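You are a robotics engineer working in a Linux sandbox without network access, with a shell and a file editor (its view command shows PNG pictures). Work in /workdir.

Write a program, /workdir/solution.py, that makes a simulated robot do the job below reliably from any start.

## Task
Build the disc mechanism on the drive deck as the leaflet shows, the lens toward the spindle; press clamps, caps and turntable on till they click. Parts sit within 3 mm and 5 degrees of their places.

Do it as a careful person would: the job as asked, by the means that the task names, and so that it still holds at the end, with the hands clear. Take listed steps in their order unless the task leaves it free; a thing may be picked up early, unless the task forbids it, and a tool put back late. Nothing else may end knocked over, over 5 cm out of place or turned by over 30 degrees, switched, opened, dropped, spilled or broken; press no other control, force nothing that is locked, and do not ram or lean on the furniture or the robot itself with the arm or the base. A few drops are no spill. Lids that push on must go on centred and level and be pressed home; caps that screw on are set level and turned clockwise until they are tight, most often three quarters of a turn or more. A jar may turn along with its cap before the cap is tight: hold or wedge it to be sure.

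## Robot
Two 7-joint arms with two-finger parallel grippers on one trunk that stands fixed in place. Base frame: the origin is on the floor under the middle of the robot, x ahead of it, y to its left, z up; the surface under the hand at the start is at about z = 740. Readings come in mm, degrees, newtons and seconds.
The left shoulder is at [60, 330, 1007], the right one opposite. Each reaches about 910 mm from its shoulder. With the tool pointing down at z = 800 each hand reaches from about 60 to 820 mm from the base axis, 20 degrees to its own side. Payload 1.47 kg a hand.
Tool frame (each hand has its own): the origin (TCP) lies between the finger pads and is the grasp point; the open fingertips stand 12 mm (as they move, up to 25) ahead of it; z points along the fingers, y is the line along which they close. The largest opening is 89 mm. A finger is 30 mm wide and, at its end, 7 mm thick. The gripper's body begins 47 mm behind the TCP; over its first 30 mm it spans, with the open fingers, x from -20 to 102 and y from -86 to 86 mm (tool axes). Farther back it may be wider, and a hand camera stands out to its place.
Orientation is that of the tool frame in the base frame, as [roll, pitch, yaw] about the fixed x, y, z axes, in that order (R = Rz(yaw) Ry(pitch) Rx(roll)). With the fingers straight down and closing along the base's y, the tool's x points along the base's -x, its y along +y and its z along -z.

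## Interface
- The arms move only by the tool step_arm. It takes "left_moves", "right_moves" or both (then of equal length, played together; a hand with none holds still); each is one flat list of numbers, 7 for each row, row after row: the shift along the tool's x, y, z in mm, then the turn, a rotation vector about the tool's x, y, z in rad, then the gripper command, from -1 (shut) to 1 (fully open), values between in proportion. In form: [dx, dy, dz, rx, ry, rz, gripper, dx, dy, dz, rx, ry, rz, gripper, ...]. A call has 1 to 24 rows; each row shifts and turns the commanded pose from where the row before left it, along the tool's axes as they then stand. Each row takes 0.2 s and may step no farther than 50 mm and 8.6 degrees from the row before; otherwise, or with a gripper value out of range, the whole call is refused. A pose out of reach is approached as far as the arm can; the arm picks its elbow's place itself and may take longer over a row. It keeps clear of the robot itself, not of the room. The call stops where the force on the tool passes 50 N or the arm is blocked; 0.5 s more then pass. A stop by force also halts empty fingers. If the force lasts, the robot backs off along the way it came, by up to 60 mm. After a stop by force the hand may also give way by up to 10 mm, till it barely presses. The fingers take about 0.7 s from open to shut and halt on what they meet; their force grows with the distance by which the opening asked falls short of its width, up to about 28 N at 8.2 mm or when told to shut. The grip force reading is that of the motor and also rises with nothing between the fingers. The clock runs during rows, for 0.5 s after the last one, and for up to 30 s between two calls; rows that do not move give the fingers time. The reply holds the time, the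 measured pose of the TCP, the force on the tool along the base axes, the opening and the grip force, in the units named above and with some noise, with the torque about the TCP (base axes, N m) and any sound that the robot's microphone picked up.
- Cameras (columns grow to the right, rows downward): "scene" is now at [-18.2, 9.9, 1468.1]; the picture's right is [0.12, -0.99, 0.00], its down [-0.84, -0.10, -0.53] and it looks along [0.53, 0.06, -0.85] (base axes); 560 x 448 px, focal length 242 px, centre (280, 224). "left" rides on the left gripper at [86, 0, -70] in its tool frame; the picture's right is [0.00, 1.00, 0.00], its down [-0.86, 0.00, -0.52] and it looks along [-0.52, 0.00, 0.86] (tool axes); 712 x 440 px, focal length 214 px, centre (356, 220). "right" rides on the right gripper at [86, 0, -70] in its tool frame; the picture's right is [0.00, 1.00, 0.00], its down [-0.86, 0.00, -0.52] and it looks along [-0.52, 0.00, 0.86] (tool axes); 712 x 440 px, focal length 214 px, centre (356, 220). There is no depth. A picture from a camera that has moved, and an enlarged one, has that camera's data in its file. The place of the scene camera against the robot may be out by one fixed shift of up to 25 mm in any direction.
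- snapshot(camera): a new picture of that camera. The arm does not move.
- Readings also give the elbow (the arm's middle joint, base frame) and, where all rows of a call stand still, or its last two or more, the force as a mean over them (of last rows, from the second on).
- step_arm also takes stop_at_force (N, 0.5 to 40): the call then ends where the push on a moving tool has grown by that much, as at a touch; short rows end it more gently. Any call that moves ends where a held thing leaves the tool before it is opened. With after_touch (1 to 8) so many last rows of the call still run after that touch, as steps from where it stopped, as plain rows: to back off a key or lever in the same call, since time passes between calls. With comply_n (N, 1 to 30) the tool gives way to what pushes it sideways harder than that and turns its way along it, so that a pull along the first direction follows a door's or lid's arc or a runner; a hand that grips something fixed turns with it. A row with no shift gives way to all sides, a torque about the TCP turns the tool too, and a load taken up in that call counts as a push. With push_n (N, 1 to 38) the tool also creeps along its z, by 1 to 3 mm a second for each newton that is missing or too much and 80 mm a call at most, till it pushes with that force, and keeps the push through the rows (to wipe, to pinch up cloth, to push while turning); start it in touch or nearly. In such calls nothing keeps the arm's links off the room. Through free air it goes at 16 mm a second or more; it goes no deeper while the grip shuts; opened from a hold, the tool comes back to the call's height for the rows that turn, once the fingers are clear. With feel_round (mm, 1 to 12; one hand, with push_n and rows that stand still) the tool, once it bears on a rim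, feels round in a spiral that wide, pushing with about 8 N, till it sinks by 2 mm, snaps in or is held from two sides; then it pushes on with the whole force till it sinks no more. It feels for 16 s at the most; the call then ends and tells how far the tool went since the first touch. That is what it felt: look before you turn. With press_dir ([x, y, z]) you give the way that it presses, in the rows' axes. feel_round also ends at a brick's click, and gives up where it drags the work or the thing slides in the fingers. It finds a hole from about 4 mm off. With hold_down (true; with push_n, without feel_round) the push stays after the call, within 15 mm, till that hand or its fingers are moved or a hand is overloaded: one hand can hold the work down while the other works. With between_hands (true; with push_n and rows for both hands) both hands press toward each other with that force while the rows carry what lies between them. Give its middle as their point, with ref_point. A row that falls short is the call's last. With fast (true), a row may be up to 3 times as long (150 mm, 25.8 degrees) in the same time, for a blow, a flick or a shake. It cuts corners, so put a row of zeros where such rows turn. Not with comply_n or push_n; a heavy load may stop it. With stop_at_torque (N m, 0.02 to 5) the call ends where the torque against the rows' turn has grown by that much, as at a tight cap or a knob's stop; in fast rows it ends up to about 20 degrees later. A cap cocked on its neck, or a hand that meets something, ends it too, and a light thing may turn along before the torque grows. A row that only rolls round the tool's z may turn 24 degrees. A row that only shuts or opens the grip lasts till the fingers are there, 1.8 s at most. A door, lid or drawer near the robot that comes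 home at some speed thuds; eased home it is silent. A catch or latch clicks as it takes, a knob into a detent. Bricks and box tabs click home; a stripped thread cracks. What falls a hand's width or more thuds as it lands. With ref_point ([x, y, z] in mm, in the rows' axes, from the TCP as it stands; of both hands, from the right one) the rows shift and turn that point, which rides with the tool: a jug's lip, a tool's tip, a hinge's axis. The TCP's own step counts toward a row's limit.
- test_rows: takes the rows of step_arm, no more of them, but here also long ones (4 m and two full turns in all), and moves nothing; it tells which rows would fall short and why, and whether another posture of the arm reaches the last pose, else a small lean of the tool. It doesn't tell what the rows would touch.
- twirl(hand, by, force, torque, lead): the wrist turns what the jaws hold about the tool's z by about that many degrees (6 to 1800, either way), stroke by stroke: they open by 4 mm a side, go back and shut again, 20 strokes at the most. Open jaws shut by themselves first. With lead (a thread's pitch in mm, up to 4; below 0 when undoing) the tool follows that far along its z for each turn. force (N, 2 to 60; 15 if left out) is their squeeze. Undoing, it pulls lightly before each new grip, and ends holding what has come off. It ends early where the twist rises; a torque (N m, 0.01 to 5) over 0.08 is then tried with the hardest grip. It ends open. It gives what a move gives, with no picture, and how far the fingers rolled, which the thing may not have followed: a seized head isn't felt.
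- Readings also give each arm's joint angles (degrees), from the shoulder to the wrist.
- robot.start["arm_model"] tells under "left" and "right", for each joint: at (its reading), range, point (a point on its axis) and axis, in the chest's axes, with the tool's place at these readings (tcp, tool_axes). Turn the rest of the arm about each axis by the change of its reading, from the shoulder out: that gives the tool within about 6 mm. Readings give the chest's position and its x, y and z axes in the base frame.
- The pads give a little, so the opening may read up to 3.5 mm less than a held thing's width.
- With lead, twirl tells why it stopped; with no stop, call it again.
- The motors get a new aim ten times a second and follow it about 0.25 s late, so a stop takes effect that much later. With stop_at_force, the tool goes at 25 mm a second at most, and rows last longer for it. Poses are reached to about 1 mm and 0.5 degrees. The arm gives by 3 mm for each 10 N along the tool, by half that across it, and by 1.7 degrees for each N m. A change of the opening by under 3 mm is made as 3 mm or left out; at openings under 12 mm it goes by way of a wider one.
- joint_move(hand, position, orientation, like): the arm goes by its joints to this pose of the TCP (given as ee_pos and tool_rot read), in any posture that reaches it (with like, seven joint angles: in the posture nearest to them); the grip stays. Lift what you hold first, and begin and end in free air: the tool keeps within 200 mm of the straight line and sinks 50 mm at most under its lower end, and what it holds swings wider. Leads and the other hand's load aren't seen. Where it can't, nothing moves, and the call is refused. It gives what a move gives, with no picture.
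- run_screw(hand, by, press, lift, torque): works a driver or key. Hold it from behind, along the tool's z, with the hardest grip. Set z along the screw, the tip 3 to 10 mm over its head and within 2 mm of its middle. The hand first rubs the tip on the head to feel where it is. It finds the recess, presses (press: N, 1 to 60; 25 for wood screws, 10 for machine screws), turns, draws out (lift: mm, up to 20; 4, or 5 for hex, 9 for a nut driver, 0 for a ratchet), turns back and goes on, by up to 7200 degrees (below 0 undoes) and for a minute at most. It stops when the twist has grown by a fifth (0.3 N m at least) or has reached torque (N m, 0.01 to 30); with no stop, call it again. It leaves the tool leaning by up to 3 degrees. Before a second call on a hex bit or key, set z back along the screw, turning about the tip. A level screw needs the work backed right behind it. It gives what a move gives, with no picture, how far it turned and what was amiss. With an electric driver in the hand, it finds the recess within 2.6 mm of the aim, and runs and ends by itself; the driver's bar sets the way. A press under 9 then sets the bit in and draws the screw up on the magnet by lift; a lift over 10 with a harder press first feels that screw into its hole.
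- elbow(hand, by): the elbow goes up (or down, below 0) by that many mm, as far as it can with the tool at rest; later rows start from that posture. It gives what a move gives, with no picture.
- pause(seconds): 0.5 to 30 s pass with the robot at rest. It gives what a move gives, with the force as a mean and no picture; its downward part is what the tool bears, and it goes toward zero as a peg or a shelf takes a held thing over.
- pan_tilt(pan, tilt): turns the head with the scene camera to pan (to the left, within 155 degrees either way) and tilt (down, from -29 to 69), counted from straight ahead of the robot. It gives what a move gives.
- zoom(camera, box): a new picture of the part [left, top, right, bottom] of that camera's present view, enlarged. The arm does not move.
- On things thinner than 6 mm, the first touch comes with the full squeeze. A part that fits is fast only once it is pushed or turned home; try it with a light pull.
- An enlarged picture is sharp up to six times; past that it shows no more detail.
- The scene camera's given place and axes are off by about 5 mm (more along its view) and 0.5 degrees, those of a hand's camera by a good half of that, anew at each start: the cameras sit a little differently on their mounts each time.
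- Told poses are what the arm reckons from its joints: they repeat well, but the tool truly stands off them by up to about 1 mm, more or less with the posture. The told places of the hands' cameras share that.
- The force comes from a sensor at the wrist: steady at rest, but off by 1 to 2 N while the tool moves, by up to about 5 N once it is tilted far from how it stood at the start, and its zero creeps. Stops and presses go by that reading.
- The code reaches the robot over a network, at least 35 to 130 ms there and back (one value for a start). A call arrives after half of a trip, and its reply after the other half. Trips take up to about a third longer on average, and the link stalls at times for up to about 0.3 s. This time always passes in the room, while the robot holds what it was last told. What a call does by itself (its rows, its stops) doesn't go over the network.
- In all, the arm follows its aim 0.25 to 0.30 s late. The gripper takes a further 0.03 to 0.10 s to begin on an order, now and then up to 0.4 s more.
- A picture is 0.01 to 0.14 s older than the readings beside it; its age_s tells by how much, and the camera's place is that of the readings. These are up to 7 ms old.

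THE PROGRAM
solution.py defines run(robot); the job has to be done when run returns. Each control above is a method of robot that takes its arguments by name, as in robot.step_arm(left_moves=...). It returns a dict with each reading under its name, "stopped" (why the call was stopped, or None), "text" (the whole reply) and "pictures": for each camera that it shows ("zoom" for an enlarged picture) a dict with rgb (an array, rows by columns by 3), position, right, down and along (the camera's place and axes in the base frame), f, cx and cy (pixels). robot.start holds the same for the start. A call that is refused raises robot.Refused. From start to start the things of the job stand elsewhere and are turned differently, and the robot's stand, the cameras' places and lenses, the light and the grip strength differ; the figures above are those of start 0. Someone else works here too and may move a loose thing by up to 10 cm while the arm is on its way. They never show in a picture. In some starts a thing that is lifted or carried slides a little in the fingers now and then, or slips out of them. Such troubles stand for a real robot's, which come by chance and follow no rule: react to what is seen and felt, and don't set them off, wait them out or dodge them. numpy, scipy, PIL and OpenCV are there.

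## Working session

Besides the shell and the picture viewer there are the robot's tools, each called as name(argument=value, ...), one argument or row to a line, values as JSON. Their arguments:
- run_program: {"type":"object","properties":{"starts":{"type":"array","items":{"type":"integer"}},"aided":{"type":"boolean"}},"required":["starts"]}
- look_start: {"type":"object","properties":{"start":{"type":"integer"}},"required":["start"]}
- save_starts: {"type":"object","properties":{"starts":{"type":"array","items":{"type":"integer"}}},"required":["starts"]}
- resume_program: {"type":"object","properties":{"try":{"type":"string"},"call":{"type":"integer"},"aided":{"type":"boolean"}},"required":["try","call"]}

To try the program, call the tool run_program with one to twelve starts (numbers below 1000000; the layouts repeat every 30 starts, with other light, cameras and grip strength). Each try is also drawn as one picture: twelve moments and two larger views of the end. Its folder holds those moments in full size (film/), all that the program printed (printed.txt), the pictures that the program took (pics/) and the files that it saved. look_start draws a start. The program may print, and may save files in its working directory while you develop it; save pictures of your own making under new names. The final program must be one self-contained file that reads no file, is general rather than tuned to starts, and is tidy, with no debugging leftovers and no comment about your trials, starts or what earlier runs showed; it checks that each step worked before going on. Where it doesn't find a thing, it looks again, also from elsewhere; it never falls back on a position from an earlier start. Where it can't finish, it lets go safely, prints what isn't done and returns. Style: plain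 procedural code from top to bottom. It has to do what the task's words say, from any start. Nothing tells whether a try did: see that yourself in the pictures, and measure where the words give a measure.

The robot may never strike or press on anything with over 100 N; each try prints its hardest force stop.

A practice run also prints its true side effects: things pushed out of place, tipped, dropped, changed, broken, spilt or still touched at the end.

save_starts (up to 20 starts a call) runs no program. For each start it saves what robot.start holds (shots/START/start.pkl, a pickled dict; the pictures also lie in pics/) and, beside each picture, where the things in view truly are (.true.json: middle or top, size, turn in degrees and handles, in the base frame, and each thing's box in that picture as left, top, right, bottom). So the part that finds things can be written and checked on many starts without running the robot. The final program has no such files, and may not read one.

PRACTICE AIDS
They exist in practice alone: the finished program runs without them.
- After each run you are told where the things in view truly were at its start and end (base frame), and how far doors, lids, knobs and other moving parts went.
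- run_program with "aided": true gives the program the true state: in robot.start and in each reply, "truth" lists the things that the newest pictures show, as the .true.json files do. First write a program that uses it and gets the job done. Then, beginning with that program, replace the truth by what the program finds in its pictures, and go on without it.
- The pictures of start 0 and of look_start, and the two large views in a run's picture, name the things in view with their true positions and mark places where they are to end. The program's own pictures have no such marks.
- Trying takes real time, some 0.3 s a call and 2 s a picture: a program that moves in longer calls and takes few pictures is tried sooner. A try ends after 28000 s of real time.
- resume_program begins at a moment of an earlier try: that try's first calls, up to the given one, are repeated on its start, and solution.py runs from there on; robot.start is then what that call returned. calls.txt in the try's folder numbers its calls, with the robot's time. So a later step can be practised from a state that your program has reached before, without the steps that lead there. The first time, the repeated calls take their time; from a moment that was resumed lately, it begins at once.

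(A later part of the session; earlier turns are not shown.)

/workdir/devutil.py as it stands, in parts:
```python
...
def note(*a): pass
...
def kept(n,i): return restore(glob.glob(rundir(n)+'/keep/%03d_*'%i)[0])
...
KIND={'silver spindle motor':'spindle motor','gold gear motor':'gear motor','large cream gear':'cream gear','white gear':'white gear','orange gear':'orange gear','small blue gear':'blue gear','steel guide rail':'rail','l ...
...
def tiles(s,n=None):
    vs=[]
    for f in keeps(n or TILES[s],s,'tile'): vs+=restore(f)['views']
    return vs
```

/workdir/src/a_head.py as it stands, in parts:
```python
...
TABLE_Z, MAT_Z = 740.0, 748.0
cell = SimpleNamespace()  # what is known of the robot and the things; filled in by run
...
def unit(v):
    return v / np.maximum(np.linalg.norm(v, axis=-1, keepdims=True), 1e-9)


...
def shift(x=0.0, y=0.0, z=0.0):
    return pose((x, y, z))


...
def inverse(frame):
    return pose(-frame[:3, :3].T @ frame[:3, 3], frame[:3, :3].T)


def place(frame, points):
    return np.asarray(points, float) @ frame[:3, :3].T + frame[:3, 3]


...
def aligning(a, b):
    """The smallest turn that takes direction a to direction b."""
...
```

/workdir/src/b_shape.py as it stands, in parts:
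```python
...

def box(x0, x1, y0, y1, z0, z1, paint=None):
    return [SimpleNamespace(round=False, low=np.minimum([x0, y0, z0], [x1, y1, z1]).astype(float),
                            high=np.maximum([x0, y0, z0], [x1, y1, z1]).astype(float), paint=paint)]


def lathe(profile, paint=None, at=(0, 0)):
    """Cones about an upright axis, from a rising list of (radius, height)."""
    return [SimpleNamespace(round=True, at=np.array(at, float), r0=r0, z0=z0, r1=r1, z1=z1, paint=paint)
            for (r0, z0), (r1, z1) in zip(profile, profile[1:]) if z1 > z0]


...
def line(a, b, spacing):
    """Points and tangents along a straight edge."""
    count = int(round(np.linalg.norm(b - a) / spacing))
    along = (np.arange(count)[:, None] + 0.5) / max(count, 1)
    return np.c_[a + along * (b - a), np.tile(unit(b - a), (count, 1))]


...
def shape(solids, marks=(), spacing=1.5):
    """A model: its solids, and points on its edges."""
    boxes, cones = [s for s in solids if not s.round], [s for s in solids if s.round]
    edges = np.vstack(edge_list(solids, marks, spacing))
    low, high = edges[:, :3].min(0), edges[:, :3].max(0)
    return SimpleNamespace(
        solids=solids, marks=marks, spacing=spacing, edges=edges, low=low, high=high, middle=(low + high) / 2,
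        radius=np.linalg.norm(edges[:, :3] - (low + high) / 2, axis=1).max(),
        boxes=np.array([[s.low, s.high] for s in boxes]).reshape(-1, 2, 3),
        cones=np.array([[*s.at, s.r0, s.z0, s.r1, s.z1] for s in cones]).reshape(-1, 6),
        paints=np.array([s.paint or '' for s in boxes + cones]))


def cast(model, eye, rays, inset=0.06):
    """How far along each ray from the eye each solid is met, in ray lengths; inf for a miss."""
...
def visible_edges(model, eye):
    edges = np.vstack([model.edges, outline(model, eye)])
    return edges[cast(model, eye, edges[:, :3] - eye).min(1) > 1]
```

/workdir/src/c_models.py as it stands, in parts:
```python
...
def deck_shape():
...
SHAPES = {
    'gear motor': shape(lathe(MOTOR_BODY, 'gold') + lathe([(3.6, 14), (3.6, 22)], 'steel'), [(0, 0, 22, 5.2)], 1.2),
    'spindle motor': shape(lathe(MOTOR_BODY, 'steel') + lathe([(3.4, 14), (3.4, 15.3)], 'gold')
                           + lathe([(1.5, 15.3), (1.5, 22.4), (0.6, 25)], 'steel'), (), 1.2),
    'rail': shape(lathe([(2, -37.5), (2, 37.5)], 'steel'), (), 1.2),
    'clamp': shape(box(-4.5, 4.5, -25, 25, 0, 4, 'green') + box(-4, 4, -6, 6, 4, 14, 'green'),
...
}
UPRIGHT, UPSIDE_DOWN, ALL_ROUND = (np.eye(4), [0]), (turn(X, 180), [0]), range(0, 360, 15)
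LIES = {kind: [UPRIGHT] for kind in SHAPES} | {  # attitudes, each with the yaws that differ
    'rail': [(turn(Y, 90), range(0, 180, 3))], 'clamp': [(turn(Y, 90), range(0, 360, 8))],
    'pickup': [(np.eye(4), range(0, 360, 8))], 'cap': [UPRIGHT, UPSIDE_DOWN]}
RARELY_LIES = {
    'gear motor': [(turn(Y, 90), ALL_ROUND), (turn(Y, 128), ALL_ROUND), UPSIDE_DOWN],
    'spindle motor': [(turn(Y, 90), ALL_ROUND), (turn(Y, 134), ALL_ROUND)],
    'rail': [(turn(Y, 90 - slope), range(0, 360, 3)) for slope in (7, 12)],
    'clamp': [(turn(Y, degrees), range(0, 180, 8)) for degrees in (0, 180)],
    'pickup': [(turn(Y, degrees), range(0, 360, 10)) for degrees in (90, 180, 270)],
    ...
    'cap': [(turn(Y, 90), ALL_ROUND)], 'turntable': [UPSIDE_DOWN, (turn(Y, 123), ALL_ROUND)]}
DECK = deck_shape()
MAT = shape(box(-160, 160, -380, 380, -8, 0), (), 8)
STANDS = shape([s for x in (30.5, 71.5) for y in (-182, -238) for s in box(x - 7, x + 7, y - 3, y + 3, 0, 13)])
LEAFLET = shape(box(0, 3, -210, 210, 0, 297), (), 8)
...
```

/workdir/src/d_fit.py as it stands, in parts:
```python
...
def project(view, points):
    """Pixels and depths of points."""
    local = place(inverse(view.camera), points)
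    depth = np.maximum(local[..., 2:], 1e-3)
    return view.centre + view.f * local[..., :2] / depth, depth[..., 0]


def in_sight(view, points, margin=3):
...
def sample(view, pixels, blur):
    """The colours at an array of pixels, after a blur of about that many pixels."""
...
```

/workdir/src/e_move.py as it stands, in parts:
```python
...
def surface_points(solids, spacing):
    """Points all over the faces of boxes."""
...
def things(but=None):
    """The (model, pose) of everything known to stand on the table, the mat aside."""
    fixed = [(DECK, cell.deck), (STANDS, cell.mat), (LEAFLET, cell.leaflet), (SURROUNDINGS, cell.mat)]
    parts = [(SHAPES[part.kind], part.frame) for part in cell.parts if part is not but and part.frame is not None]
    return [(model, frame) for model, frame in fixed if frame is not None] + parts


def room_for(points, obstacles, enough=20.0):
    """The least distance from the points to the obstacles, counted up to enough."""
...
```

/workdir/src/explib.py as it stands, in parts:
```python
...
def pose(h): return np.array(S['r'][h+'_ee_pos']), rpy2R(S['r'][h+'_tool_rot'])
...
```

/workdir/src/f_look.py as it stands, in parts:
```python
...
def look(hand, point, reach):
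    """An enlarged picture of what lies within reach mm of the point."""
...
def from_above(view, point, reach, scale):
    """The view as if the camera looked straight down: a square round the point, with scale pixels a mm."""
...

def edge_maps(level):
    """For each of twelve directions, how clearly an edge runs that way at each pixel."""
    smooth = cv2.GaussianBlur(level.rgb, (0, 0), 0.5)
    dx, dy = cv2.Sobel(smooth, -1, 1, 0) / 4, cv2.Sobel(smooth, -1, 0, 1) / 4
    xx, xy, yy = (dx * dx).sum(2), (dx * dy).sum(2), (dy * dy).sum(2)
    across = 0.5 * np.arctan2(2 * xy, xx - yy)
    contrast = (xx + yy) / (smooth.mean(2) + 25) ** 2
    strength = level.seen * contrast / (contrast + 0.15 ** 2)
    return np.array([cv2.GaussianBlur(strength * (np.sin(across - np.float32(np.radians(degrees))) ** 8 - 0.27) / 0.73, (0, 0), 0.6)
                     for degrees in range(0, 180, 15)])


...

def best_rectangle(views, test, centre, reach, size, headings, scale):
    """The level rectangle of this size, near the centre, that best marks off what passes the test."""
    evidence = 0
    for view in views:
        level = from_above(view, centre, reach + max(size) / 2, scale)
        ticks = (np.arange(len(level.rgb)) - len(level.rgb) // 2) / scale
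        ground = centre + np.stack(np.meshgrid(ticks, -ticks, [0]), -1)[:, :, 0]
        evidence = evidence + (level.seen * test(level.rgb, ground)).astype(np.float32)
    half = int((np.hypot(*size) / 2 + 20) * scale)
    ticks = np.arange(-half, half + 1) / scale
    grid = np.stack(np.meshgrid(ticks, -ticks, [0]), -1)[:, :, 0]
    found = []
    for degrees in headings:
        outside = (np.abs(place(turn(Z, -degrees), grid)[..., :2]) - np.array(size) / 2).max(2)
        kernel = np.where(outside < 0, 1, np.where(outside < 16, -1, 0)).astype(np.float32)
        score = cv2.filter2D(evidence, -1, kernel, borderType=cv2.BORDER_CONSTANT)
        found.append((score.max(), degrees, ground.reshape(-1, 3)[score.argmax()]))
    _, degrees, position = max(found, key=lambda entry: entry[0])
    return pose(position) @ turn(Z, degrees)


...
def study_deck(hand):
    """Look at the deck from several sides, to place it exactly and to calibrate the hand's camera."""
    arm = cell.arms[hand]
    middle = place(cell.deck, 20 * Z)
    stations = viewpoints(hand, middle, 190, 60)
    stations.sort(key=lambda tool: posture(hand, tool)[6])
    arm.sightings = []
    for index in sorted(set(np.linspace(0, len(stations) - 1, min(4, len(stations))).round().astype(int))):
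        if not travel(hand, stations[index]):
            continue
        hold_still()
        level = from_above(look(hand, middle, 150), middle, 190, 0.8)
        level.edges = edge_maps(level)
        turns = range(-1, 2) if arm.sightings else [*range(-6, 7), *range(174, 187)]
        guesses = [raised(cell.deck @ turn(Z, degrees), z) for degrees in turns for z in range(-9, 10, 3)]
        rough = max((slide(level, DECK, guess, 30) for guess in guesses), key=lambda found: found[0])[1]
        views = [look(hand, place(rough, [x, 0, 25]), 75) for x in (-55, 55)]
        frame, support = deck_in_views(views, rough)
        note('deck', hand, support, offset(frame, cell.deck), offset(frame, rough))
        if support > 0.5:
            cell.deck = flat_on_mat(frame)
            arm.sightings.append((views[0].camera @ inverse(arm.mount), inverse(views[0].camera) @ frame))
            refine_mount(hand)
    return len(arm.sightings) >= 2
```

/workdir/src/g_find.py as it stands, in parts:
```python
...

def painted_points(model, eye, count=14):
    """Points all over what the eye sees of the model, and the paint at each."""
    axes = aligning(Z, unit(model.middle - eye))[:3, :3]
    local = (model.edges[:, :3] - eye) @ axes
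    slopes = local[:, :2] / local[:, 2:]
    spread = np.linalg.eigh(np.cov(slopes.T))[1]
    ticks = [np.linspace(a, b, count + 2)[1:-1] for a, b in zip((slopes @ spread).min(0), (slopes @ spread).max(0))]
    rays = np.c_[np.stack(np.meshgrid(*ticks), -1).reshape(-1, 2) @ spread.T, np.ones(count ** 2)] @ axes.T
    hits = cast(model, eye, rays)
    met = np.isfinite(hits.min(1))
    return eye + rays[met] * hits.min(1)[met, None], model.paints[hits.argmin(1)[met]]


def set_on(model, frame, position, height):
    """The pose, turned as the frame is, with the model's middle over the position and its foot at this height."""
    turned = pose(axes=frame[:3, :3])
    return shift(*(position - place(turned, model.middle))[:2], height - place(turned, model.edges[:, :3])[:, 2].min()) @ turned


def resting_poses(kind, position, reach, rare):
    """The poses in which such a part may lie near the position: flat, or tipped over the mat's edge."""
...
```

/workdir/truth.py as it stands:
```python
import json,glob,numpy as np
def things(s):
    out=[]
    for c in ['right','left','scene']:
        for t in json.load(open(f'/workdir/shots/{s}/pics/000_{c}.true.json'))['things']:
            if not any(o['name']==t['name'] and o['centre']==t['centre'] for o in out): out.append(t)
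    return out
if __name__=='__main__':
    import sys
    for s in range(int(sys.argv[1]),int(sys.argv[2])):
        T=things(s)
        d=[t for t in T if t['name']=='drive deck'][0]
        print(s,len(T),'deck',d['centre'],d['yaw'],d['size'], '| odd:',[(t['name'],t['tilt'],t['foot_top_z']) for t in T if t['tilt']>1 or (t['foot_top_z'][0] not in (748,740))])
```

```bash
cd /workdir && python3 - <<'E'
p='src/f_look.py'; s=open(p).read()
a=s.index('def edge_maps'); b=s.index('def best_rectangle')
s=s[:a]+'''def charted(view, point, reach, scale=1.0):
    """The view from above, with maps of its edges in twelve directions and of each paint."""
    level = from_above(view, point, reach, scale)
    smooth = cv2.GaussianBlur(level.rgb, (0, 0), 0.5)
    dx, dy = cv2.Sobel(smooth, -1, 1, 0) / 4, cv2.Sobel(smooth, -1, 0, 1) / 4
    xx, xy, yy = (dx * dx).sum(2), (dx * dy).sum(2), (dy * dy).sum(2)
    across = 0.5 * np.arctan2(2 * xy, xx - yy)
    contrast = (xx + yy) / (smooth.mean(2) + 25) ** 2
    strength = level.seen * contrast / (contrast + 0.15 ** 2)
    level.edges = np.array([cv2.GaussianBlur(strength * (np.sin(across - direction) ** 8 - 0.27) / 0.73, (0, 0), 0.6)
                            for direction in np.radians(range(0, 180, 15), dtype=np.float32)])
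    level.paints = level.seen * paint_maps(level.rgb, cell.arms[view.hand].white)
    return level


def paint_maps(rgb, white):
    """For each paint, how well the colours match it, from -1 to 1."""
    light = np.log((rgb + 8) / (white + 8)).astype(np.float32)
    tones = (light[..., 0] - light[..., 1], light[..., 1] - light[..., 2], light.max(-1))
    maps = []
    for ranges in PAINTS.values():
        outside = [np.maximum(low - tone, tone - high) / soft for tone, (low, high), soft in zip(tones, ranges, (0.03, 0.04, 0.1))]
        maps.append(1 - np.clip(np.max(outside, axis=0), 0, 2))
    return np.array(maps)


def painted_points(model, eye):
    """Points evenly all over what the eye sees of the model's paint, and which paint each shows."""
    across = aligning(Z, unit(model.middle - eye))[:3, :2]
    grid = np.mgrid[-1:1:15j, -1:1:15j].reshape(2, -1).T
    rays = model.middle - eye + model.radius * grid @ across.T
    hits = cast(model, eye, rays)
    paints = model.paints[hits.argmin(1)]
    met = np.isfinite(hits.min(1)) & (paints >= 0)
    return eye + rays[met] * hits.min(1)[met, None], paints[met]


def summed(maps, layers, pixels, half):
    """The sum of the maps at the pixels, each in its layer, for every shift of them by up to half."""
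    corners = np.round(pixels).astype(int) - half
    inside = ((corners >= 0) & (corners < len(maps[0]) - 2 * half)).all(1)
    windows = np.lib.stride_tricks.sliding_window_view(maps, (2 * half + 1, 2 * half + 1), (1, 2))
    return windows[layers[inside], corners[inside, 1], corners[inside, 0]].sum(0)


def slide(levels, model, frame, reach):
    """Slide the model over the charted views by up to reach mm. Gives the best score and its pose."""
    scale = np.mean([level.f / project(level, place(frame, model.middle))[1] for level in levels])
    half, score = int(reach * scale), 0
    for level in levels:
        eye = place(inverse(frame), level.camera[:3, 3])
        edges = visible_edges(model, eye)
        pixels = project(level, place(frame, edges[:, :3]))[0]
        along = project(level, place(frame, edges[:, :3] + edges[:, 3:]))[0] - pixels
        directions = np.round(np.degrees(np.arctan2(along[:, 1], along[:, 0])) / 15).astype(int) % 12
        apart = np.unique(pixels // 2.5 @ [1, 4096], return_index=True)[1]
        evidence = summed(level.edges, directions[apart], pixels[apart], half)
        if model is SHAPES['rail']:  # a line that runs on past both ends is something else
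            ends = np.diff(project(level, place(frame, [-20 * Z, 20 * Z]))[0], axis=0)
            onward = pixels + np.sign(edges[:, 2:3]) * ends
            evidence -= np.maximum(summed(level.edges, directions[apart], onward[apart], half), 0)
        points, paints = painted_points(model, eye)
        colour = summed(level.paints, paints, project(level, place(frame, points))[0], half)
        score = score + evidence / np.sqrt(len(apart)) + 0.4 * colour / np.sqrt(max(len(paints), 1))
    row, column = np.unravel_index(score.argmax(), score.shape)
    return score.max() / len(levels), shift((column - half) / scale, (half - row) / scale) @ frame


def best_slide(levels, model, frames, reach):
    return max((slide(levels, model, frame, reach) for frame in frames), key=lambda found: found[0])


'''+s[b:]
s=s.replace("""        level = from_above(look(hand, middle, 150), middle, 190, 0.8)
        level.edges = edge_maps(level)
""","""        level = charted(look(hand, middle, 150), middle, 190, 0.8)
""")
s=s.replace("rough = max((slide(level, DECK, guess, 30) for guess in guesses), key=lambda found: found[0])[1]","rough = best_slide([level], DECK, guesses, 30)[1]")
open(p,'w').write(s)
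p='src/b_shape.py'; s=open(p).read()
s=s.replace("paints=np.array([s.paint or '' for s in boxes + cones]))","paints=np.array([list(PAINTS).index(s.paint) if s.paint else -1 for s in boxes + cones]))")
s=s.replace("def box(","""PAINTS = {  # ranges of log(red / green), log(green / blue) and log brightness, all against the mat's grey
    'black': ((-0.3, 0.12), (-0.35, 0.15), (-4, -0.6)), 'white': ((-0.03, 0.04), (-0.05, 0.05), (0.08, 1)),
    'blue': ((-0.8, -0.2), (-0.8, -0.25), (-1, 1)), 'green': ((-0.9, -0.25), (0.12, 0.55), (-1.3, 1)),
    'red': ((0.55, 1.6), (-0.06, 0.2), (-0.9, 1)), 'orange': ((0.32, 0.7), (0.26, 1.3), (-0.7, 1)),
    'gold': ((0.08, 0.34), (0.45, 1.5), (-0.9, 1)), 'cream': ((0.02, 0.1), (0.11, 0.25), (-0.1, 1)),
    'steel': ((-0.05, 0.1), (-0.07, 0.14), (-0.7, 1))}


def box(""",1)
open(p,'w').write(s)
p='src/c_models.py'; s=open(p).read()
s=s.replace("lathe([(2, -37.5), (2, 37.5)], 'steel')","lathe([(2, -37.5), (2, 37.5)])")
open(p,'w').write(s)
p='src/g_find.py'; s=open(p).read()
a=s.index('def painted_points'); b=s.index('def set_on')
s=s[:a]+s[b:]+'''def middle_of(kind, frame):
    return place(frame, SHAPES[kind].middle)


def likeness(views, kind, frame):
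    """The share of the part's paint that the views show where the pose puts it."""
    matches = [np.ones(1)]
    for view in views:
        points, paints = painted_points(SHAPES[kind], place(inverse(frame), view.camera[:3, 3]))
        seen = in_sight(view, place(frame, points))
        if seen.any():
            maps = paint_maps(sample(view, project(view, place(frame, points[seen]))[0], 1), cell.arms[view.hand].white)
            matches.append(maps[paints[seen], np.arange(seen.sum())] > 0)
    return np.concatenate(matches).mean()


def candidates(views, kinds, rare):
    """For each kind, the (score, pose, view) of the places on the table that look most like it."""
    found = {kind: [] for kind in kinds}
    for x in range(-168, 200, 64):
        for y in range(-440, 510, 64):
            centre = place(cell.mat, [x, y, 0])
            square = place(cell.mat, [x, y, 0] + surface_points(box(-60, 60, -60, 60, 0, 20), 20))
            view = max(views, key=lambda v: in_sight(v, square).mean() - 0.002 * np.linalg.norm(v.camera[:3, 3] - centre))
            level = charted(view, centre, 90)
            shown = ndimage.uniform_filter(level.paints[:, 30:-30, 30:-30], (1, 4, 4)).max((1, 2)) > 0.5
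            for kind in kinds:
                model = SHAPES[kind]
                if level.seen.any() and (kind not in MARK or shown[list(PAINTS).index(MARK[kind])]):
                    slid = [slide([level], model, frame, 38) for frame in resting_poses(kind, centre, 32, rare)]
                    found[kind] += [(score, frame, view) for score, frame in slid]
    for kind, entries in found.items():
        found[kind] = []
        for entry in sorted(entries, key=lambda entry: -entry[0]):
            if len(found[kind]) < 6 and all(np.linalg.norm(middle_of(kind, entry[1]) - middle_of(kind, kept[1])) > 18 for kept in found[kind]):
                found[kind].append(entry)
    return found


def locate(views, kind, position, reach):
    """The best pose of such a part, lying within reach of the position, and its score."""
    model = SHAPES[kind]
    levels = [charted(view, position, model.radius + reach + 12, 1.2) for view in views]
    return best_slide(levels, model, resting_poses(kind, position, reach, True), reach)


'''
open(p,'w').write(s)
p='src/c_models.py'; s=open(p).read()
s=s.replace("UPRIGHT, UPSIDE_DOWN, ALL","""MARK = {'gear motor': 'gold', 'clamp': 'green', 'pickup': 'orange', 'cream gear': 'cream', 'orange gear': 'orange',
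        'blue gear': 'blue', 'cap': 'red', 'turntable': 'black'}
UPRIGHT, UPSIDE_DOWN, ALL""")
open(p,'w').write(s)
E
cat > t5.py <<'E'
from devutil import *
for s in map(int,sys.argv[1:]):
    vs=tiles(s); t0=time.time()
    for v in vs: v.blockers+=[(shape(box(-112,112,-72,72,0,20),(),50),cell.deck),(LEAFLET,cell.leaflet)]
    C=candidates(vs,list(SHAPES),False); t1=time.time()
    T=true_things(s); out=[]
    for k in SHAPES:
        tr=[np.array(t['centre']) for t in T if KIND.get(t['name'])==k]
        r=[]
        for sc,f,v in C[k]:
            sc2,f2=locate([v],k,middle_of(k,f),7)
            d=min(np.linalg.norm(middle_of(k,f2)-c) for c in tr)
            r.append((sc2,sc,d,likeness([v],k,f2),place(inverse(cell.mat),f2[:3,3])[:2].round()))
        good=[x for x in r if x[2]<7]; bad=sorted([x for x in r if x[2]>=7],key=lambda x:-x[0])
        out.append('%s %s|%s'%(k,' '.join('%.1f(%.1f,d%.0f,%.2f)'%x[:4] for x in good),' '.join('%.1f(d%.0f,%.2f)'%(x[0],x[2],x[3]) for x in bad[:1]))+(' MISS' if len(good)<len(tr) else '')+(' WRONG %s'%bad[0][4] if good and bad and bad[0][0]>min(x[0] for x in good) else ''))
    print(s,'%.0f %.0f s'%(t1-t0,time.time()-t1),'; '.join(out))
E
export OMP_NUM_THREADS=1 OPENBLAS_NUM_THREADS=1; (python3 t5.py 2 18 16 > o1.txt & python3 t5.py 15 10 11 > o2.txt; wait); cat o1.txt o2.txt
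```

```text
2 19 10 s gear motor 8.0(7.5,d1,0.85) 8.2(7.4,d1,0.74)|4.1(d650,0.37); spindle motor 8.4(8.1,d1,0.94)|6.8(d313,1.00); rail 5.1(5.1,d2,1.00)|6.7(d549,1.00) MISS WRONG [ 73. 384.]; clamp 5.8(5.9,d2,0.93) 5.9(5.8,d1,0.96)|2.1(d13,0.48); pickup 9.2(8.8,d1,0.89)|6.5(d183,1.00); cream gear 10.6(10.7,d1,0.99)|3.0(d13,0.77); orange gear 9.8(9.5,d1,0.97)|3.5(d97,0.13); white gear 8.5(8.2,d6,0.89)|6.4(d416,1.00); blue gear 8.8(8.2,d5,0.94)|-0.8(d451,0.21); cap 7.7(7.1,d1,0.85) 7.9(7.0,d1,0.85)|-1.0(d92,0.01); turntable 8.9(8.5,d1,0.82)|5.6(d226,0.82)
18 18 10 s gear motor 6.2(2.8,d2,0.95)|7.6(d10,0.76) MISS WRONG [-164. -292.]; spindle motor 7.7(7.5,d1,0.95)|5.6(d495,0.99); rail 6.7(6.3,d0,1.00) 5.8(5.6,d1,1.00)|5.8(d542,1.00); clamp 7.7(6.6,d1,0.94) 5.3(5.2,d2,0.96)|3.4(d13,0.59); pickup 10.3(9.7,d3,0.87)|5.9(d100,1.00); cream gear 8.8(10.0,d1,0.99)|1.8(d18,0.64); orange gear 9.6(9.5,d6,0.97)|1.5(d669,0.28); white gear 8.5(8.5,d1,0.94)|5.5(d193,0.99); blue gear 9.8(9.0,d1,0.98)|1.9(d929,0.72); cap 7.7(7.5,d1,0.86) 8.0(7.3,d1,0.88)|-2.4(d106,0.01); turntable 11.8(10.6,d1,0.92)|5.4(d201,0.94)
16 19 11 s gear motor 8.6(7.4,d1,0.71) 8.3(7.1,d1,0.71)|3.8(d407,0.37); spindle motor |9.3(d8,0.95) MISS; rail 4.3(4.4,d5,1.00)|6.7(d614,1.00) MISS WRONG [115. 381.]; clamp 5.9(6.2,d1,0.92) 6.7(6.1,d1,0.92)|2.9(d15,0.38); pickup 9.2(8.7,d1,0.95)|5.9(d707,0.93); cream gear 9.7(10.1,d2,0.98)|2.1(d20,0.69); orange gear 9.4(9.3,d0,0.99)|1.3(d773,0.41); white gear 9.1(9.2,d1,0.93)|5.6(d160,0.97); blue gear 9.7(8.7,d4,0.90)|-0.7(d749,0.18); cap 7.6(7.3,d0,0.83) 7.7(7.2,d0,0.86)|0.0(d103,0.03); turntable 11.3(10.8,d1,0.92)|5.9(d241,0.97)
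15 19 11 s gear motor 8.2(7.5,d1,0.78) 7.1(6.9,d2,0.85)|4.2(d768,1.00); spindle motor |5.8(d486,1.00) MISS; rail 6.1(5.8,d5,1.00) 6.2(5.7,d2,1.00)|6.0(d607,1.00); clamp 6.8(6.3,d2,0.97) 6.3(5.9,d2,0.92)|2.6(d11,0.50); pickup 9.3(9.2,d1,0.93)|6.2(d83,1.00); cream gear 10.8(10.7,d2,0.98)|2.0(d18,0.67); orange gear 8.9(8.8,d2,0.99)|2.6(d825,0.28); white gear |8.8(d7,0.97) MISS; blue gear 10.0(9.7,d1,0.99)|3.4(d12,0.72); cap 8.0(7.7,d1,0.86) 7.5(7.3,d1,0.89)|-1.4(d33,0.01); turntable 10.8(9.8,d1,0.89)|5.3(d184,0.87)
10 15 10 s gear motor 8.8(8.0,d1,0.76) 8.7(7.9,d1,0.75)|3.6(d657,0.94); spindle motor 8.7(8.1,d1,0.96)|5.9(d675,0.99); rail 4.9(4.5,d3,1.00)|6.8(d370,1.00) MISS WRONG [111. 386.]; clamp 6.8(6.6,d3,0.82) 7.4(6.4,d1,0.73)|5.2(d12,0.51); pickup 9.0(8.5,d1,0.93)|5.6(d72,1.00); cream gear 9.4(10.2,d1,0.99)|-0.7(d129,0.06); orange gear 11.0(10.7,d1,0.99)|1.1(d576,0.38); white gear 9.7(9.5,d2,0.92)|5.7(d809,0.97); blue gear 9.0(9.1,d5,0.99)|-1.0(d678,0.13); cap 7.4(7.4,d1,0.87) 6.4(6.1,d1,0.90)|-0.8(d111,0.01); turntable 10.4(9.1,d1,0.74)|5.4(d146,1.00)
11 18 11 s gear motor 8.6(8.4,d1,0.76) 8.6(8.1,d0,0.71)|2.5(d369,0.24); spindle motor 7.4(7.4,d1,0.93)|5.9(d137,1.00); rail 5.5(5.3,d5,1.00) 4.6(4.4,d5,1.00)|5.8(d536,1.00) WRONG [116. 381.]; clamp 7.7(7.1,d1,1.00) 7.5(7.0,d1,0.93)|2.0(d105,0.04); pickup 9.2(9.1,d1,0.93)|5.0(d17,0.89); cream gear 11.4(11.1,d1,0.97)|4.8(d15,0.80); orange gear 10.5(10.0,d5,0.98)|2.5(d56,0.16); white gear 9.8(9.2,d1,0.95)|6.4(d74,1.00); blue gear 9.9(9.6,d1,0.99)|5.5(d801,0.97); cap 7.6(6.8,d1,0.92) 7.0(6.4,d1,0.91)|-1.1(d72,0.01); turntable 8.9(8.4,d1,0.92)|6.5(d605,1.00)
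```

```bash
cd /workdir && python3 - <<'E'
p='src/f_look.py'; s=open(p).read()
s=s.replace("""    level.paints = level.seen * paint_maps(level.rgb, cell.arms[view.hand].white)
""","""    paints = paint_maps(level.rgb, cell.arms[view.hand].white)
    common = ndimage.uniform_filter(paints, (1, 90, 90))
    level.paints = level.seen * paints * np.clip(0.6 - 0.7 * common, 0.1, 1)
""")
s=s.replace("""            ends = np.diff(project(level, place(frame, [-20 * Z, 20 * Z]))[0], axis=0)
            onward = pixels + np.sign(edges[:, 2:3]) * ends
            evidence -= np.maximum(summed(level.edges, directions[apart], onward[apart], half), 0)
""","""            onward = np.diff(project(level, place(frame, [-15 * Z, 15 * Z]))[0], axis=0)
            ends = [(side, apart[side * edges[apart, 2] > 12]) for side in (-1, 1)]
            past = [summed(level.edges, directions[end], pixels[end] + side * onward, half) for side, end in ends]
            evidence -= 2.5 * np.maximum(np.maximum(*past), 0)
""")
open(p,'w').write(s)
p='src/g_find.py'; s=open(p).read()
s=s.replace('''def likeness(''','''def rests(kind, frame, slack):
    """Whether the table, the mat or both could bear the part in this pose."""
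    points = place(frame, SHAPES[kind].edges[:, :3])
    middle = place(inverse(cell.mat), middle_of(kind, frame))
    to_mat = room_for(points, [(MAT, cell.mat)])
    if points[:, 2].min() > MAT_Z - 1:
        return (np.abs(middle[:2]) < MAT.high[:2] + slack).all()
    return to_mat > -slack and middle[0] > -205 and (to_mat < slack or any(
        abs(frame[2, 2] - attitude[2, 2]) < 1e-3 for attitude, _ in LIES[kind] + RARELY_LIES[kind]))


def likeness(''')
s=s.replace("found[kind] += [(score, frame, view) for score, frame in slid]","found[kind] += [(score, frame, view) for score, frame in slid if rests(kind, frame, 3.5)]")
s=s.replace("""    return best_slide(levels, model, resting_poses(kind, position, reach, True), reach)
""","""    slid = [slide(levels, model, frame, reach) for frame in resting_poses(kind, position, reach, True)]
    return max(slid, key=lambda found: found[0] + 2 * rests(kind, found[1], 2.5))
""")
open(p,'w').write(s)
E
cat > t5.py <<'E'
from devutil import *
for s in map(int,sys.argv[1:]):
    vs=tiles(s); t0=time.time()
    for v in vs: v.blockers+=[(shape(box(-112,112,-72,72,0,20),(),50),cell.deck),(LEAFLET,cell.leaflet)]
    C=candidates(vs,list(SHAPES),False); t1=time.time()
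    T=true_things(s); out=[]
    for k in SHAPES:
        tr=[np.array(t['centre']) for t in T if KIND.get(t['name'])==k]
        r=[]
        for sc,f,v in C[k][:4]:
            sc2,f2=locate([v],k,middle_of(k,f),7)
            d=min(np.linalg.norm(middle_of(k,f2)-c) for c in tr)
            r.append((sc2,sc,d,likeness([v],k,f2),place(inverse(cell.mat),f2[:3,3])[:2].round()))
        good=sorted([x for x in r if x[2]<16],key=lambda x:-x[0])[:len(tr)]; bad=sorted([x for x in r if x[2]>=25],key=lambda x:-x[0])
        out.append('%s %s|%s'%(k[:4],' '.join('%.1f'%x[0]+('(d%.0f)'%x[2] if x[2]>3 else '') for x in good),' '.join('%.1f'%x[0] for x in bad[:1]))+(' MISS' if len(good)<len(tr) else '')+(' WRONG %s'%bad[0][4] if good and bad and bad[0][0]>min(x[0] for x in good) else ''))
    print(s,'%.0f %.0f s'%(t1-t0,time.time()-t1),'; '.join(out))
E
export OMP_NUM_THREADS=1 OPENBLAS_NUM_THREADS=1; (python3 t5.py 2 18 16 7 8 > o1.txt & python3 t5.py 15 10 11 13 17 > o2.txt; wait); cat o1.txt o2.txt
```

```text
2 25 9 s gear 7.9 7.8|4.1; spin 5.7|5.2; rail 5.1|6.5 MISS WRONG [-27. 383.]; clam 5.9 5.8|1.8; pick 7.2|4.7; crea 9.4|1.7; oran 9.8|3.5; whit 7.9|4.6; blue 8.8(d5)|-0.8; cap 7.9 7.7|-1.0; turn 8.9|2.1
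18 19 8 s gear 7.5(d10) 6.1|3.5; spin 4.7|4.7 WRONG [-15. 259.]; rail 6.6 5.7|4.9; clam 7.7 5.3|2.3; pick 8.6|4.1; crea 7.7|-0.6; oran 9.6(d6)|1.4; whit 6.5|3.8; blue 9.9|1.9; cap 8.0 7.9|-2.4; turn 11.8|2.1
16 17 8 s gear 8.3 8.0|3.8; spin 7.8(d8)|5.2; rail |5.9 MISS; clam 6.7 5.9|1.4; pick 6.9|3.8; crea 8.6|1.0; oran 9.4|1.3; whit 8.2|4.1; blue 9.7(d4)|-0.7; cap 7.7 7.6|0.0; turn 11.3|2.2
7 20 8 s gear 8.2 8.0|4.1; spin 6.1|5.3; rail 6.0(d5)|5.9 MISS; clam 8.3 7.0|2.1; pick 8.2|3.3; crea 10.3(d4)|0.5; oran 10.3(d4)|1.4; whit 7.5|4.2; blue 9.2|1.1; cap 7.4 7.3|-0.9; turn 10.6|1.5
8 19 8 s gear 8.5 7.9|2.5; spin 7.2|3.8; rail 5.4|6.5 MISS WRONG [-197. -364.]; clam 7.8 6.1|; pick 7.2|3.4; crea 7.5(d5)|0.4; oran 10.1|0.9; whit 5.1|4.5; blue 9.2|2.3; cap 8.0 5.8|-1.4; turn 10.2(d9)|0.8
15 20 8 s gear 7.9 7.1|3.1; spin 4.3|5.3 WRONG [  -7. -272.]; rail 6.2(d5) 6.2|5.5; clam 6.9 6.3|0.8; pick 6.7|4.4; crea 9.7|0.3; oran 8.9|2.6; whit 6.4(d7)|4.6; blue 10.0|2.6; cap 8.0 7.5|-2.6; turn 10.8|1.8
10 23 11 s gear 8.6 8.4|2.9; spin 5.9|5.7; rail |5.8 MISS; clam 7.4 6.8(d3)|; pick 6.9|4.2; crea 8.4|-1.0; oran 11.0|0.9; whit 9.1|5.8; blue 9.0(d5)|-1.0; cap 7.4 6.8|-0.8; turn 10.4|2.2
11 18 7 s gear 8.3 8.2|1.2; spin 4.7|5.3 WRONG [-111. -100.]; rail 5.5(d5) 4.6(d3)|5.7 WRONG [113. 381.]; clam 7.7 7.5|2.0; pick 6.9|2.4; crea 10.3|-1.4; oran 10.5(d5)|2.5; whit 7.3|4.5; blue 9.9|3.7; cap 7.6 7.0|-1.6; turn 8.9|3.3
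13 19 7 s gear 8.1 7.9|3.3; spin 4.9|5.2 WRONG [  21. -224.]; rail 5.8(d5) 5.0(d7)|6.0 WRONG [110. 382.]; clam 7.6 7.0|; pick 6.8|1.9; crea 9.6|0.9; oran 9.6|3.7; whit 6.2|4.5; blue 8.6|1.5; cap 7.5 6.5|-0.2; turn 11.0|2.0
17 24 7 s gear 8.3 8.0|3.3; spin |5.4 MISS; rail 6.4 5.7(d7)|6.0 WRONG [115. 385.]; clam 7.1 6.9|; pick 7.7|5.1; crea 8.4|2.4; oran 10.4(d5)|4.8; whit 9.3(d6)|3.9; blue 9.4|3.6; cap 7.8 7.3|-0.4; turn 10.3|2.6
```

```bash
cd /workdir && python3 - <<'E'
p='src/g_find.py'; s=open(p).read()
s=s.replace("level = charted(view, centre, 90)","level = charted(view, centre, 110)").replace("[:, 30:-30, 30:-30]","[:, 55:-55, 55:-55]")
s=s.replace("model.radius + reach + 12, 1.2)","2 * model.radius + reach + 5, 1.2)")
s+='''def hiding(view, items):
    """The view with more things that hide what lies behind them."""
    return SimpleNamespace(**{**vars(view), 'blockers': view.blockers + list(items)})


def spot_taken(kind, frame, but):
    """Whether a part in this pose would lie in something else that is known."""
    model = SHAPES[kind]
    core = place(frame, model.middle + 0.6 * (model.edges[:, :3] - model.middle))
    return room_for(np.vstack([core, middle_of(kind, frame)]), things(but)) < 0


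def identify(views, rare):
    """Give the parts that have no pose the best of the places that the views show."""
    missing = [part for part in cell.parts if part.frame is None]
    views = [hiding(view, [(DECK_BLOCK, cell.deck), (LEAFLET, cell.leaflet)]) for view in views]
    for kind, entries in candidates(views, [kind for kind in LEAST_SCORE if any(part.kind == kind for part in missing)], rare).items():
        located = [locate([view], kind, middle_of(kind, frame), 7) for _, frame, view in entries if not spot_taken(kind, frame, None)]
        for score, frame in sorted(located, key=lambda found: -found[0]):
            free = [part for part in missing if part.kind == kind and part.frame is None]
            note('candidate', kind, score, frame, spot_taken(kind, frame, None))
            if free and score > LEAST_SCORE[kind] and not spot_taken(kind, frame, None):
                free[0].frame = frame


'''
open(p,'w').write(s)
p='src/c_models.py'; s=open(p).read()
s=s.replace("UPRIGHT, UPSIDE_DOWN, ALL","""LEAST_SCORE = {'cap': 3, 'clamp': 3.5, 'blue gear': 5, 'cream gear': 4.5, 'turntable': 5, 'orange gear': 5.5,
               'gear motor': 4.5, 'pickup': 4.5, 'white gear': 4.5, 'spindle motor': 3.3, 'rail': 2.8}  # plainest first
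UPRIGHT, UPSIDE_DOWN, ALL""")
s=s.replace("DECK = deck_shape()\n","DECK = deck_shape()\nDECK_BLOCK = shape(box(-113, 113, -73, 73, 0, 21), (), 50)\n")
open(p,'w').write(s)
E
cat > t5.py <<'E'
from devutil import *
import devutil
for s in map(int,sys.argv[1:]):
    vs=tiles(s); t0=time.time(); T=true_things(s); log=[]
    cell.parts=[SimpleNamespace(kind=KIND[t['name']],frame=None) for t in T if t['name'] in KIND]
    devutil.note=lambda *a: log.append(a)
    identify(vs,False); out=[]
    for k in SHAPES:
        tr=[np.array(t['centre']) for t in T if KIND.get(t['name'])==k]
        r=[(a[2],0,min(np.linalg.norm(middle_of(k,a[3])-c) for c in tr),0,place(inverse(cell.mat),a[3][:3,3])[:2].round()) for a in log if a[0]=='candidate' and a[1]==k and not a[4]]
        good=[x for x in r if x[2]<16][:len(tr)]; bad=[x for x in r if x[2]>=16]
        out.append('%s %s|%s'%(k[:4],' '.join('%.1f'%x[0]+('(d%.0f)'%x[2] if x[2]>3 else '') for x in good),' '.join('%.1f'%x[0] for x in bad[:1]))+(' MISS' if len(good)<len(tr) else '')+(' WRONG %s'%bad[0][4] if bad and (len(good)<len(tr) or bad[0][0]>min(x[0] for x in good)) else ''))
    print(s,'%.0f s'%(time.time()-t0),'; '.join(o for o in out if o[:4] in ('spin','rail','whit','pick') or 'W' in o or 'M' in o))
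E
export OMP_NUM_THREADS=1 OPENBLAS_NUM_THREADS=1; (python3 t5.py 2 18 16 7 8 > o1.txt & python3 t5.py 15 10 11 13 17 > o2.txt; wait); cat o1.txt o2.txt
```

```text
2 38 s spin 5.7|4.4; rail 5.3(d5) 5.1|6.1 WRONG [-26. 381.]; pick 7.2|4.7; whit 7.8|4.6
18 36 s spin 5.3|4.2; rail 6.6 6.0|4.6; pick 8.6|4.1; whit 6.2|3.9
16 45 s spin 7.8(d8)|4.1; rail 4.1|5.4 MISS WRONG [106. 382.]; pick 6.9|3.8; whit 8.1|4.3
7 34 s spin 6.0|4.2; rail 6.1(d9) 4.7(d10)|5.1 WRONG [ -7. 383.]; pick 8.2|3.3; whit 7.7|4.1
8 35 s spin 7.4|4.4; rail 5.2 4.3(d6)|4.8 WRONG [114. 381.]; pick 7.2|3.3; whit 5.2|4.0
15 33 s spin 4.2|4.4 WRONG [ 137. -382.]; rail 6.0 5.9(d5)|4.8; pick 6.7|4.4; whit 6.5(d8)|4.5
10 33 s spin 5.9|4.1; rail 4.6|4.7 MISS WRONG [110. 385.]; pick 6.9|4.2; whit 9.1|4.6
11 44 s spin 4.8|4.1; rail 5.5(d7) 4.7(d5)|4.6; pick 6.9|2.6; whit 7.1(d4)|4.1
13 33 s spin 5.2|4.7; rail 5.9(d5) 5.1(d7)|5.1 WRONG [109. 381.]; pick 6.8|1.9; whit 6.4|4.4
17 36 s spin 4.5|3.9; rail 6.3 5.7|5.0; pick 7.7|5.1; whit 9.5(d8)|3.7
```

```bash
cd /workdir && python3 - <<'E'
p='src/f_look.py'; s=open(p).read()
s=s.replace("""    paints = paint_maps(level.rgb, cell.arms[view.hand].white)
    common = ndimage.uniform_filter(paints, (1, 90, 90))
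    level.paints = level.seen * paints * np.clip(0.6 - 0.7 * common, 0.1, 1)
""","""    telling = np.array([{'steel': 0.15, 'white': 0.6}.get(paint, 1) for paint in PAINTS], np.float32)
    level.paints = level.seen * paint_maps(level.rgb, cell.arms[view.hand].white) * telling[:, None, None]
""")
s=s.replace("""    level.edges = np.array([cv2""","""    for a, b, width in BORDERS:
        ends = project(level, place(cell.mat, [a, b]))[0]
        border = cv2.line(np.zeros_like(across), *ends.round().astype(int).tolist(), 1, int(width * scale))
        strength *= 1 - border * (np.cos(across - np.arctan2(*(ends[1] - ends[0])[::-1])) ** 2 < 0.07)
    level.edges = np.array([cv2""")
open(p,'w').write(s)
p='src/c_models.py'; s=open(p).read()
s=s.replace("STANDS = ","""BORDERS = ([((x, -380, z), (x, 380, z), 5) for x in (-160, 160) for z in (0, -8)]  # edges of mat and table, with widths
           + [((-160, y, z), (160, y, z), 5) for y in (-380, 380) for z in (0, -8)] + [((-203, -700, -8), (-203, 700, -8), 12)])
STANDS = """)
open(p,'w').write(s)
E
export OMP_NUM_THREADS=1 OPENBLAS_NUM_THREADS=1; (python3 t5.py 2 18 16 7 8 > o1.txt & python3 t5.py 15 10 11 13 17 > o2.txt; wait); cat o1.txt o2.txt
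```

```text
2 31 s spin 5.8|; rail 5.3(d5) 5.1|; pick 7.2|; whit 7.0|3.7
18 33 s spin 5.5|; rail 6.6 6.0|4.2; pick 7.6|; whit 6.7|3.5
16 31 s spin 6.4(d8)|; rail 4.3(d8) 3.7(d6)|; pick 7.0|1.1; whit 7.5|3.4
7 32 s spin 6.1|; rail 6.1(d9) 4.6(d11)|; pick 7.3|; whit 7.9|2.9
8 32 s spin 6.6|; rail 5.2 4.3(d6)|2.5; pick 7.1|; whit 6.0|3.2
15 31 s spin 3.6|; rail 6.0 5.9(d5)|; pick 6.8|; whit 7.1(d8)|3.3
10 32 s spin 6.1|; rail 4.6(d3) 4.1|3.7; pick 6.9|1.8; whit 7.7|3.4
11 30 s spin 5.0|; rail 5.5(d7) 4.7(d5)|4.2; pick 6.9|; whit 7.6|3.4
13 32 s spin 5.3|; rail 5.9(d5) 5.1(d7)|4.0; pick 6.9|; whit 8.3|3.5
17 36 s spin 4.6|; rail 6.3 5.7|3.6; pick 7.8|2.2; whit 8.5(d8)|3.3
```

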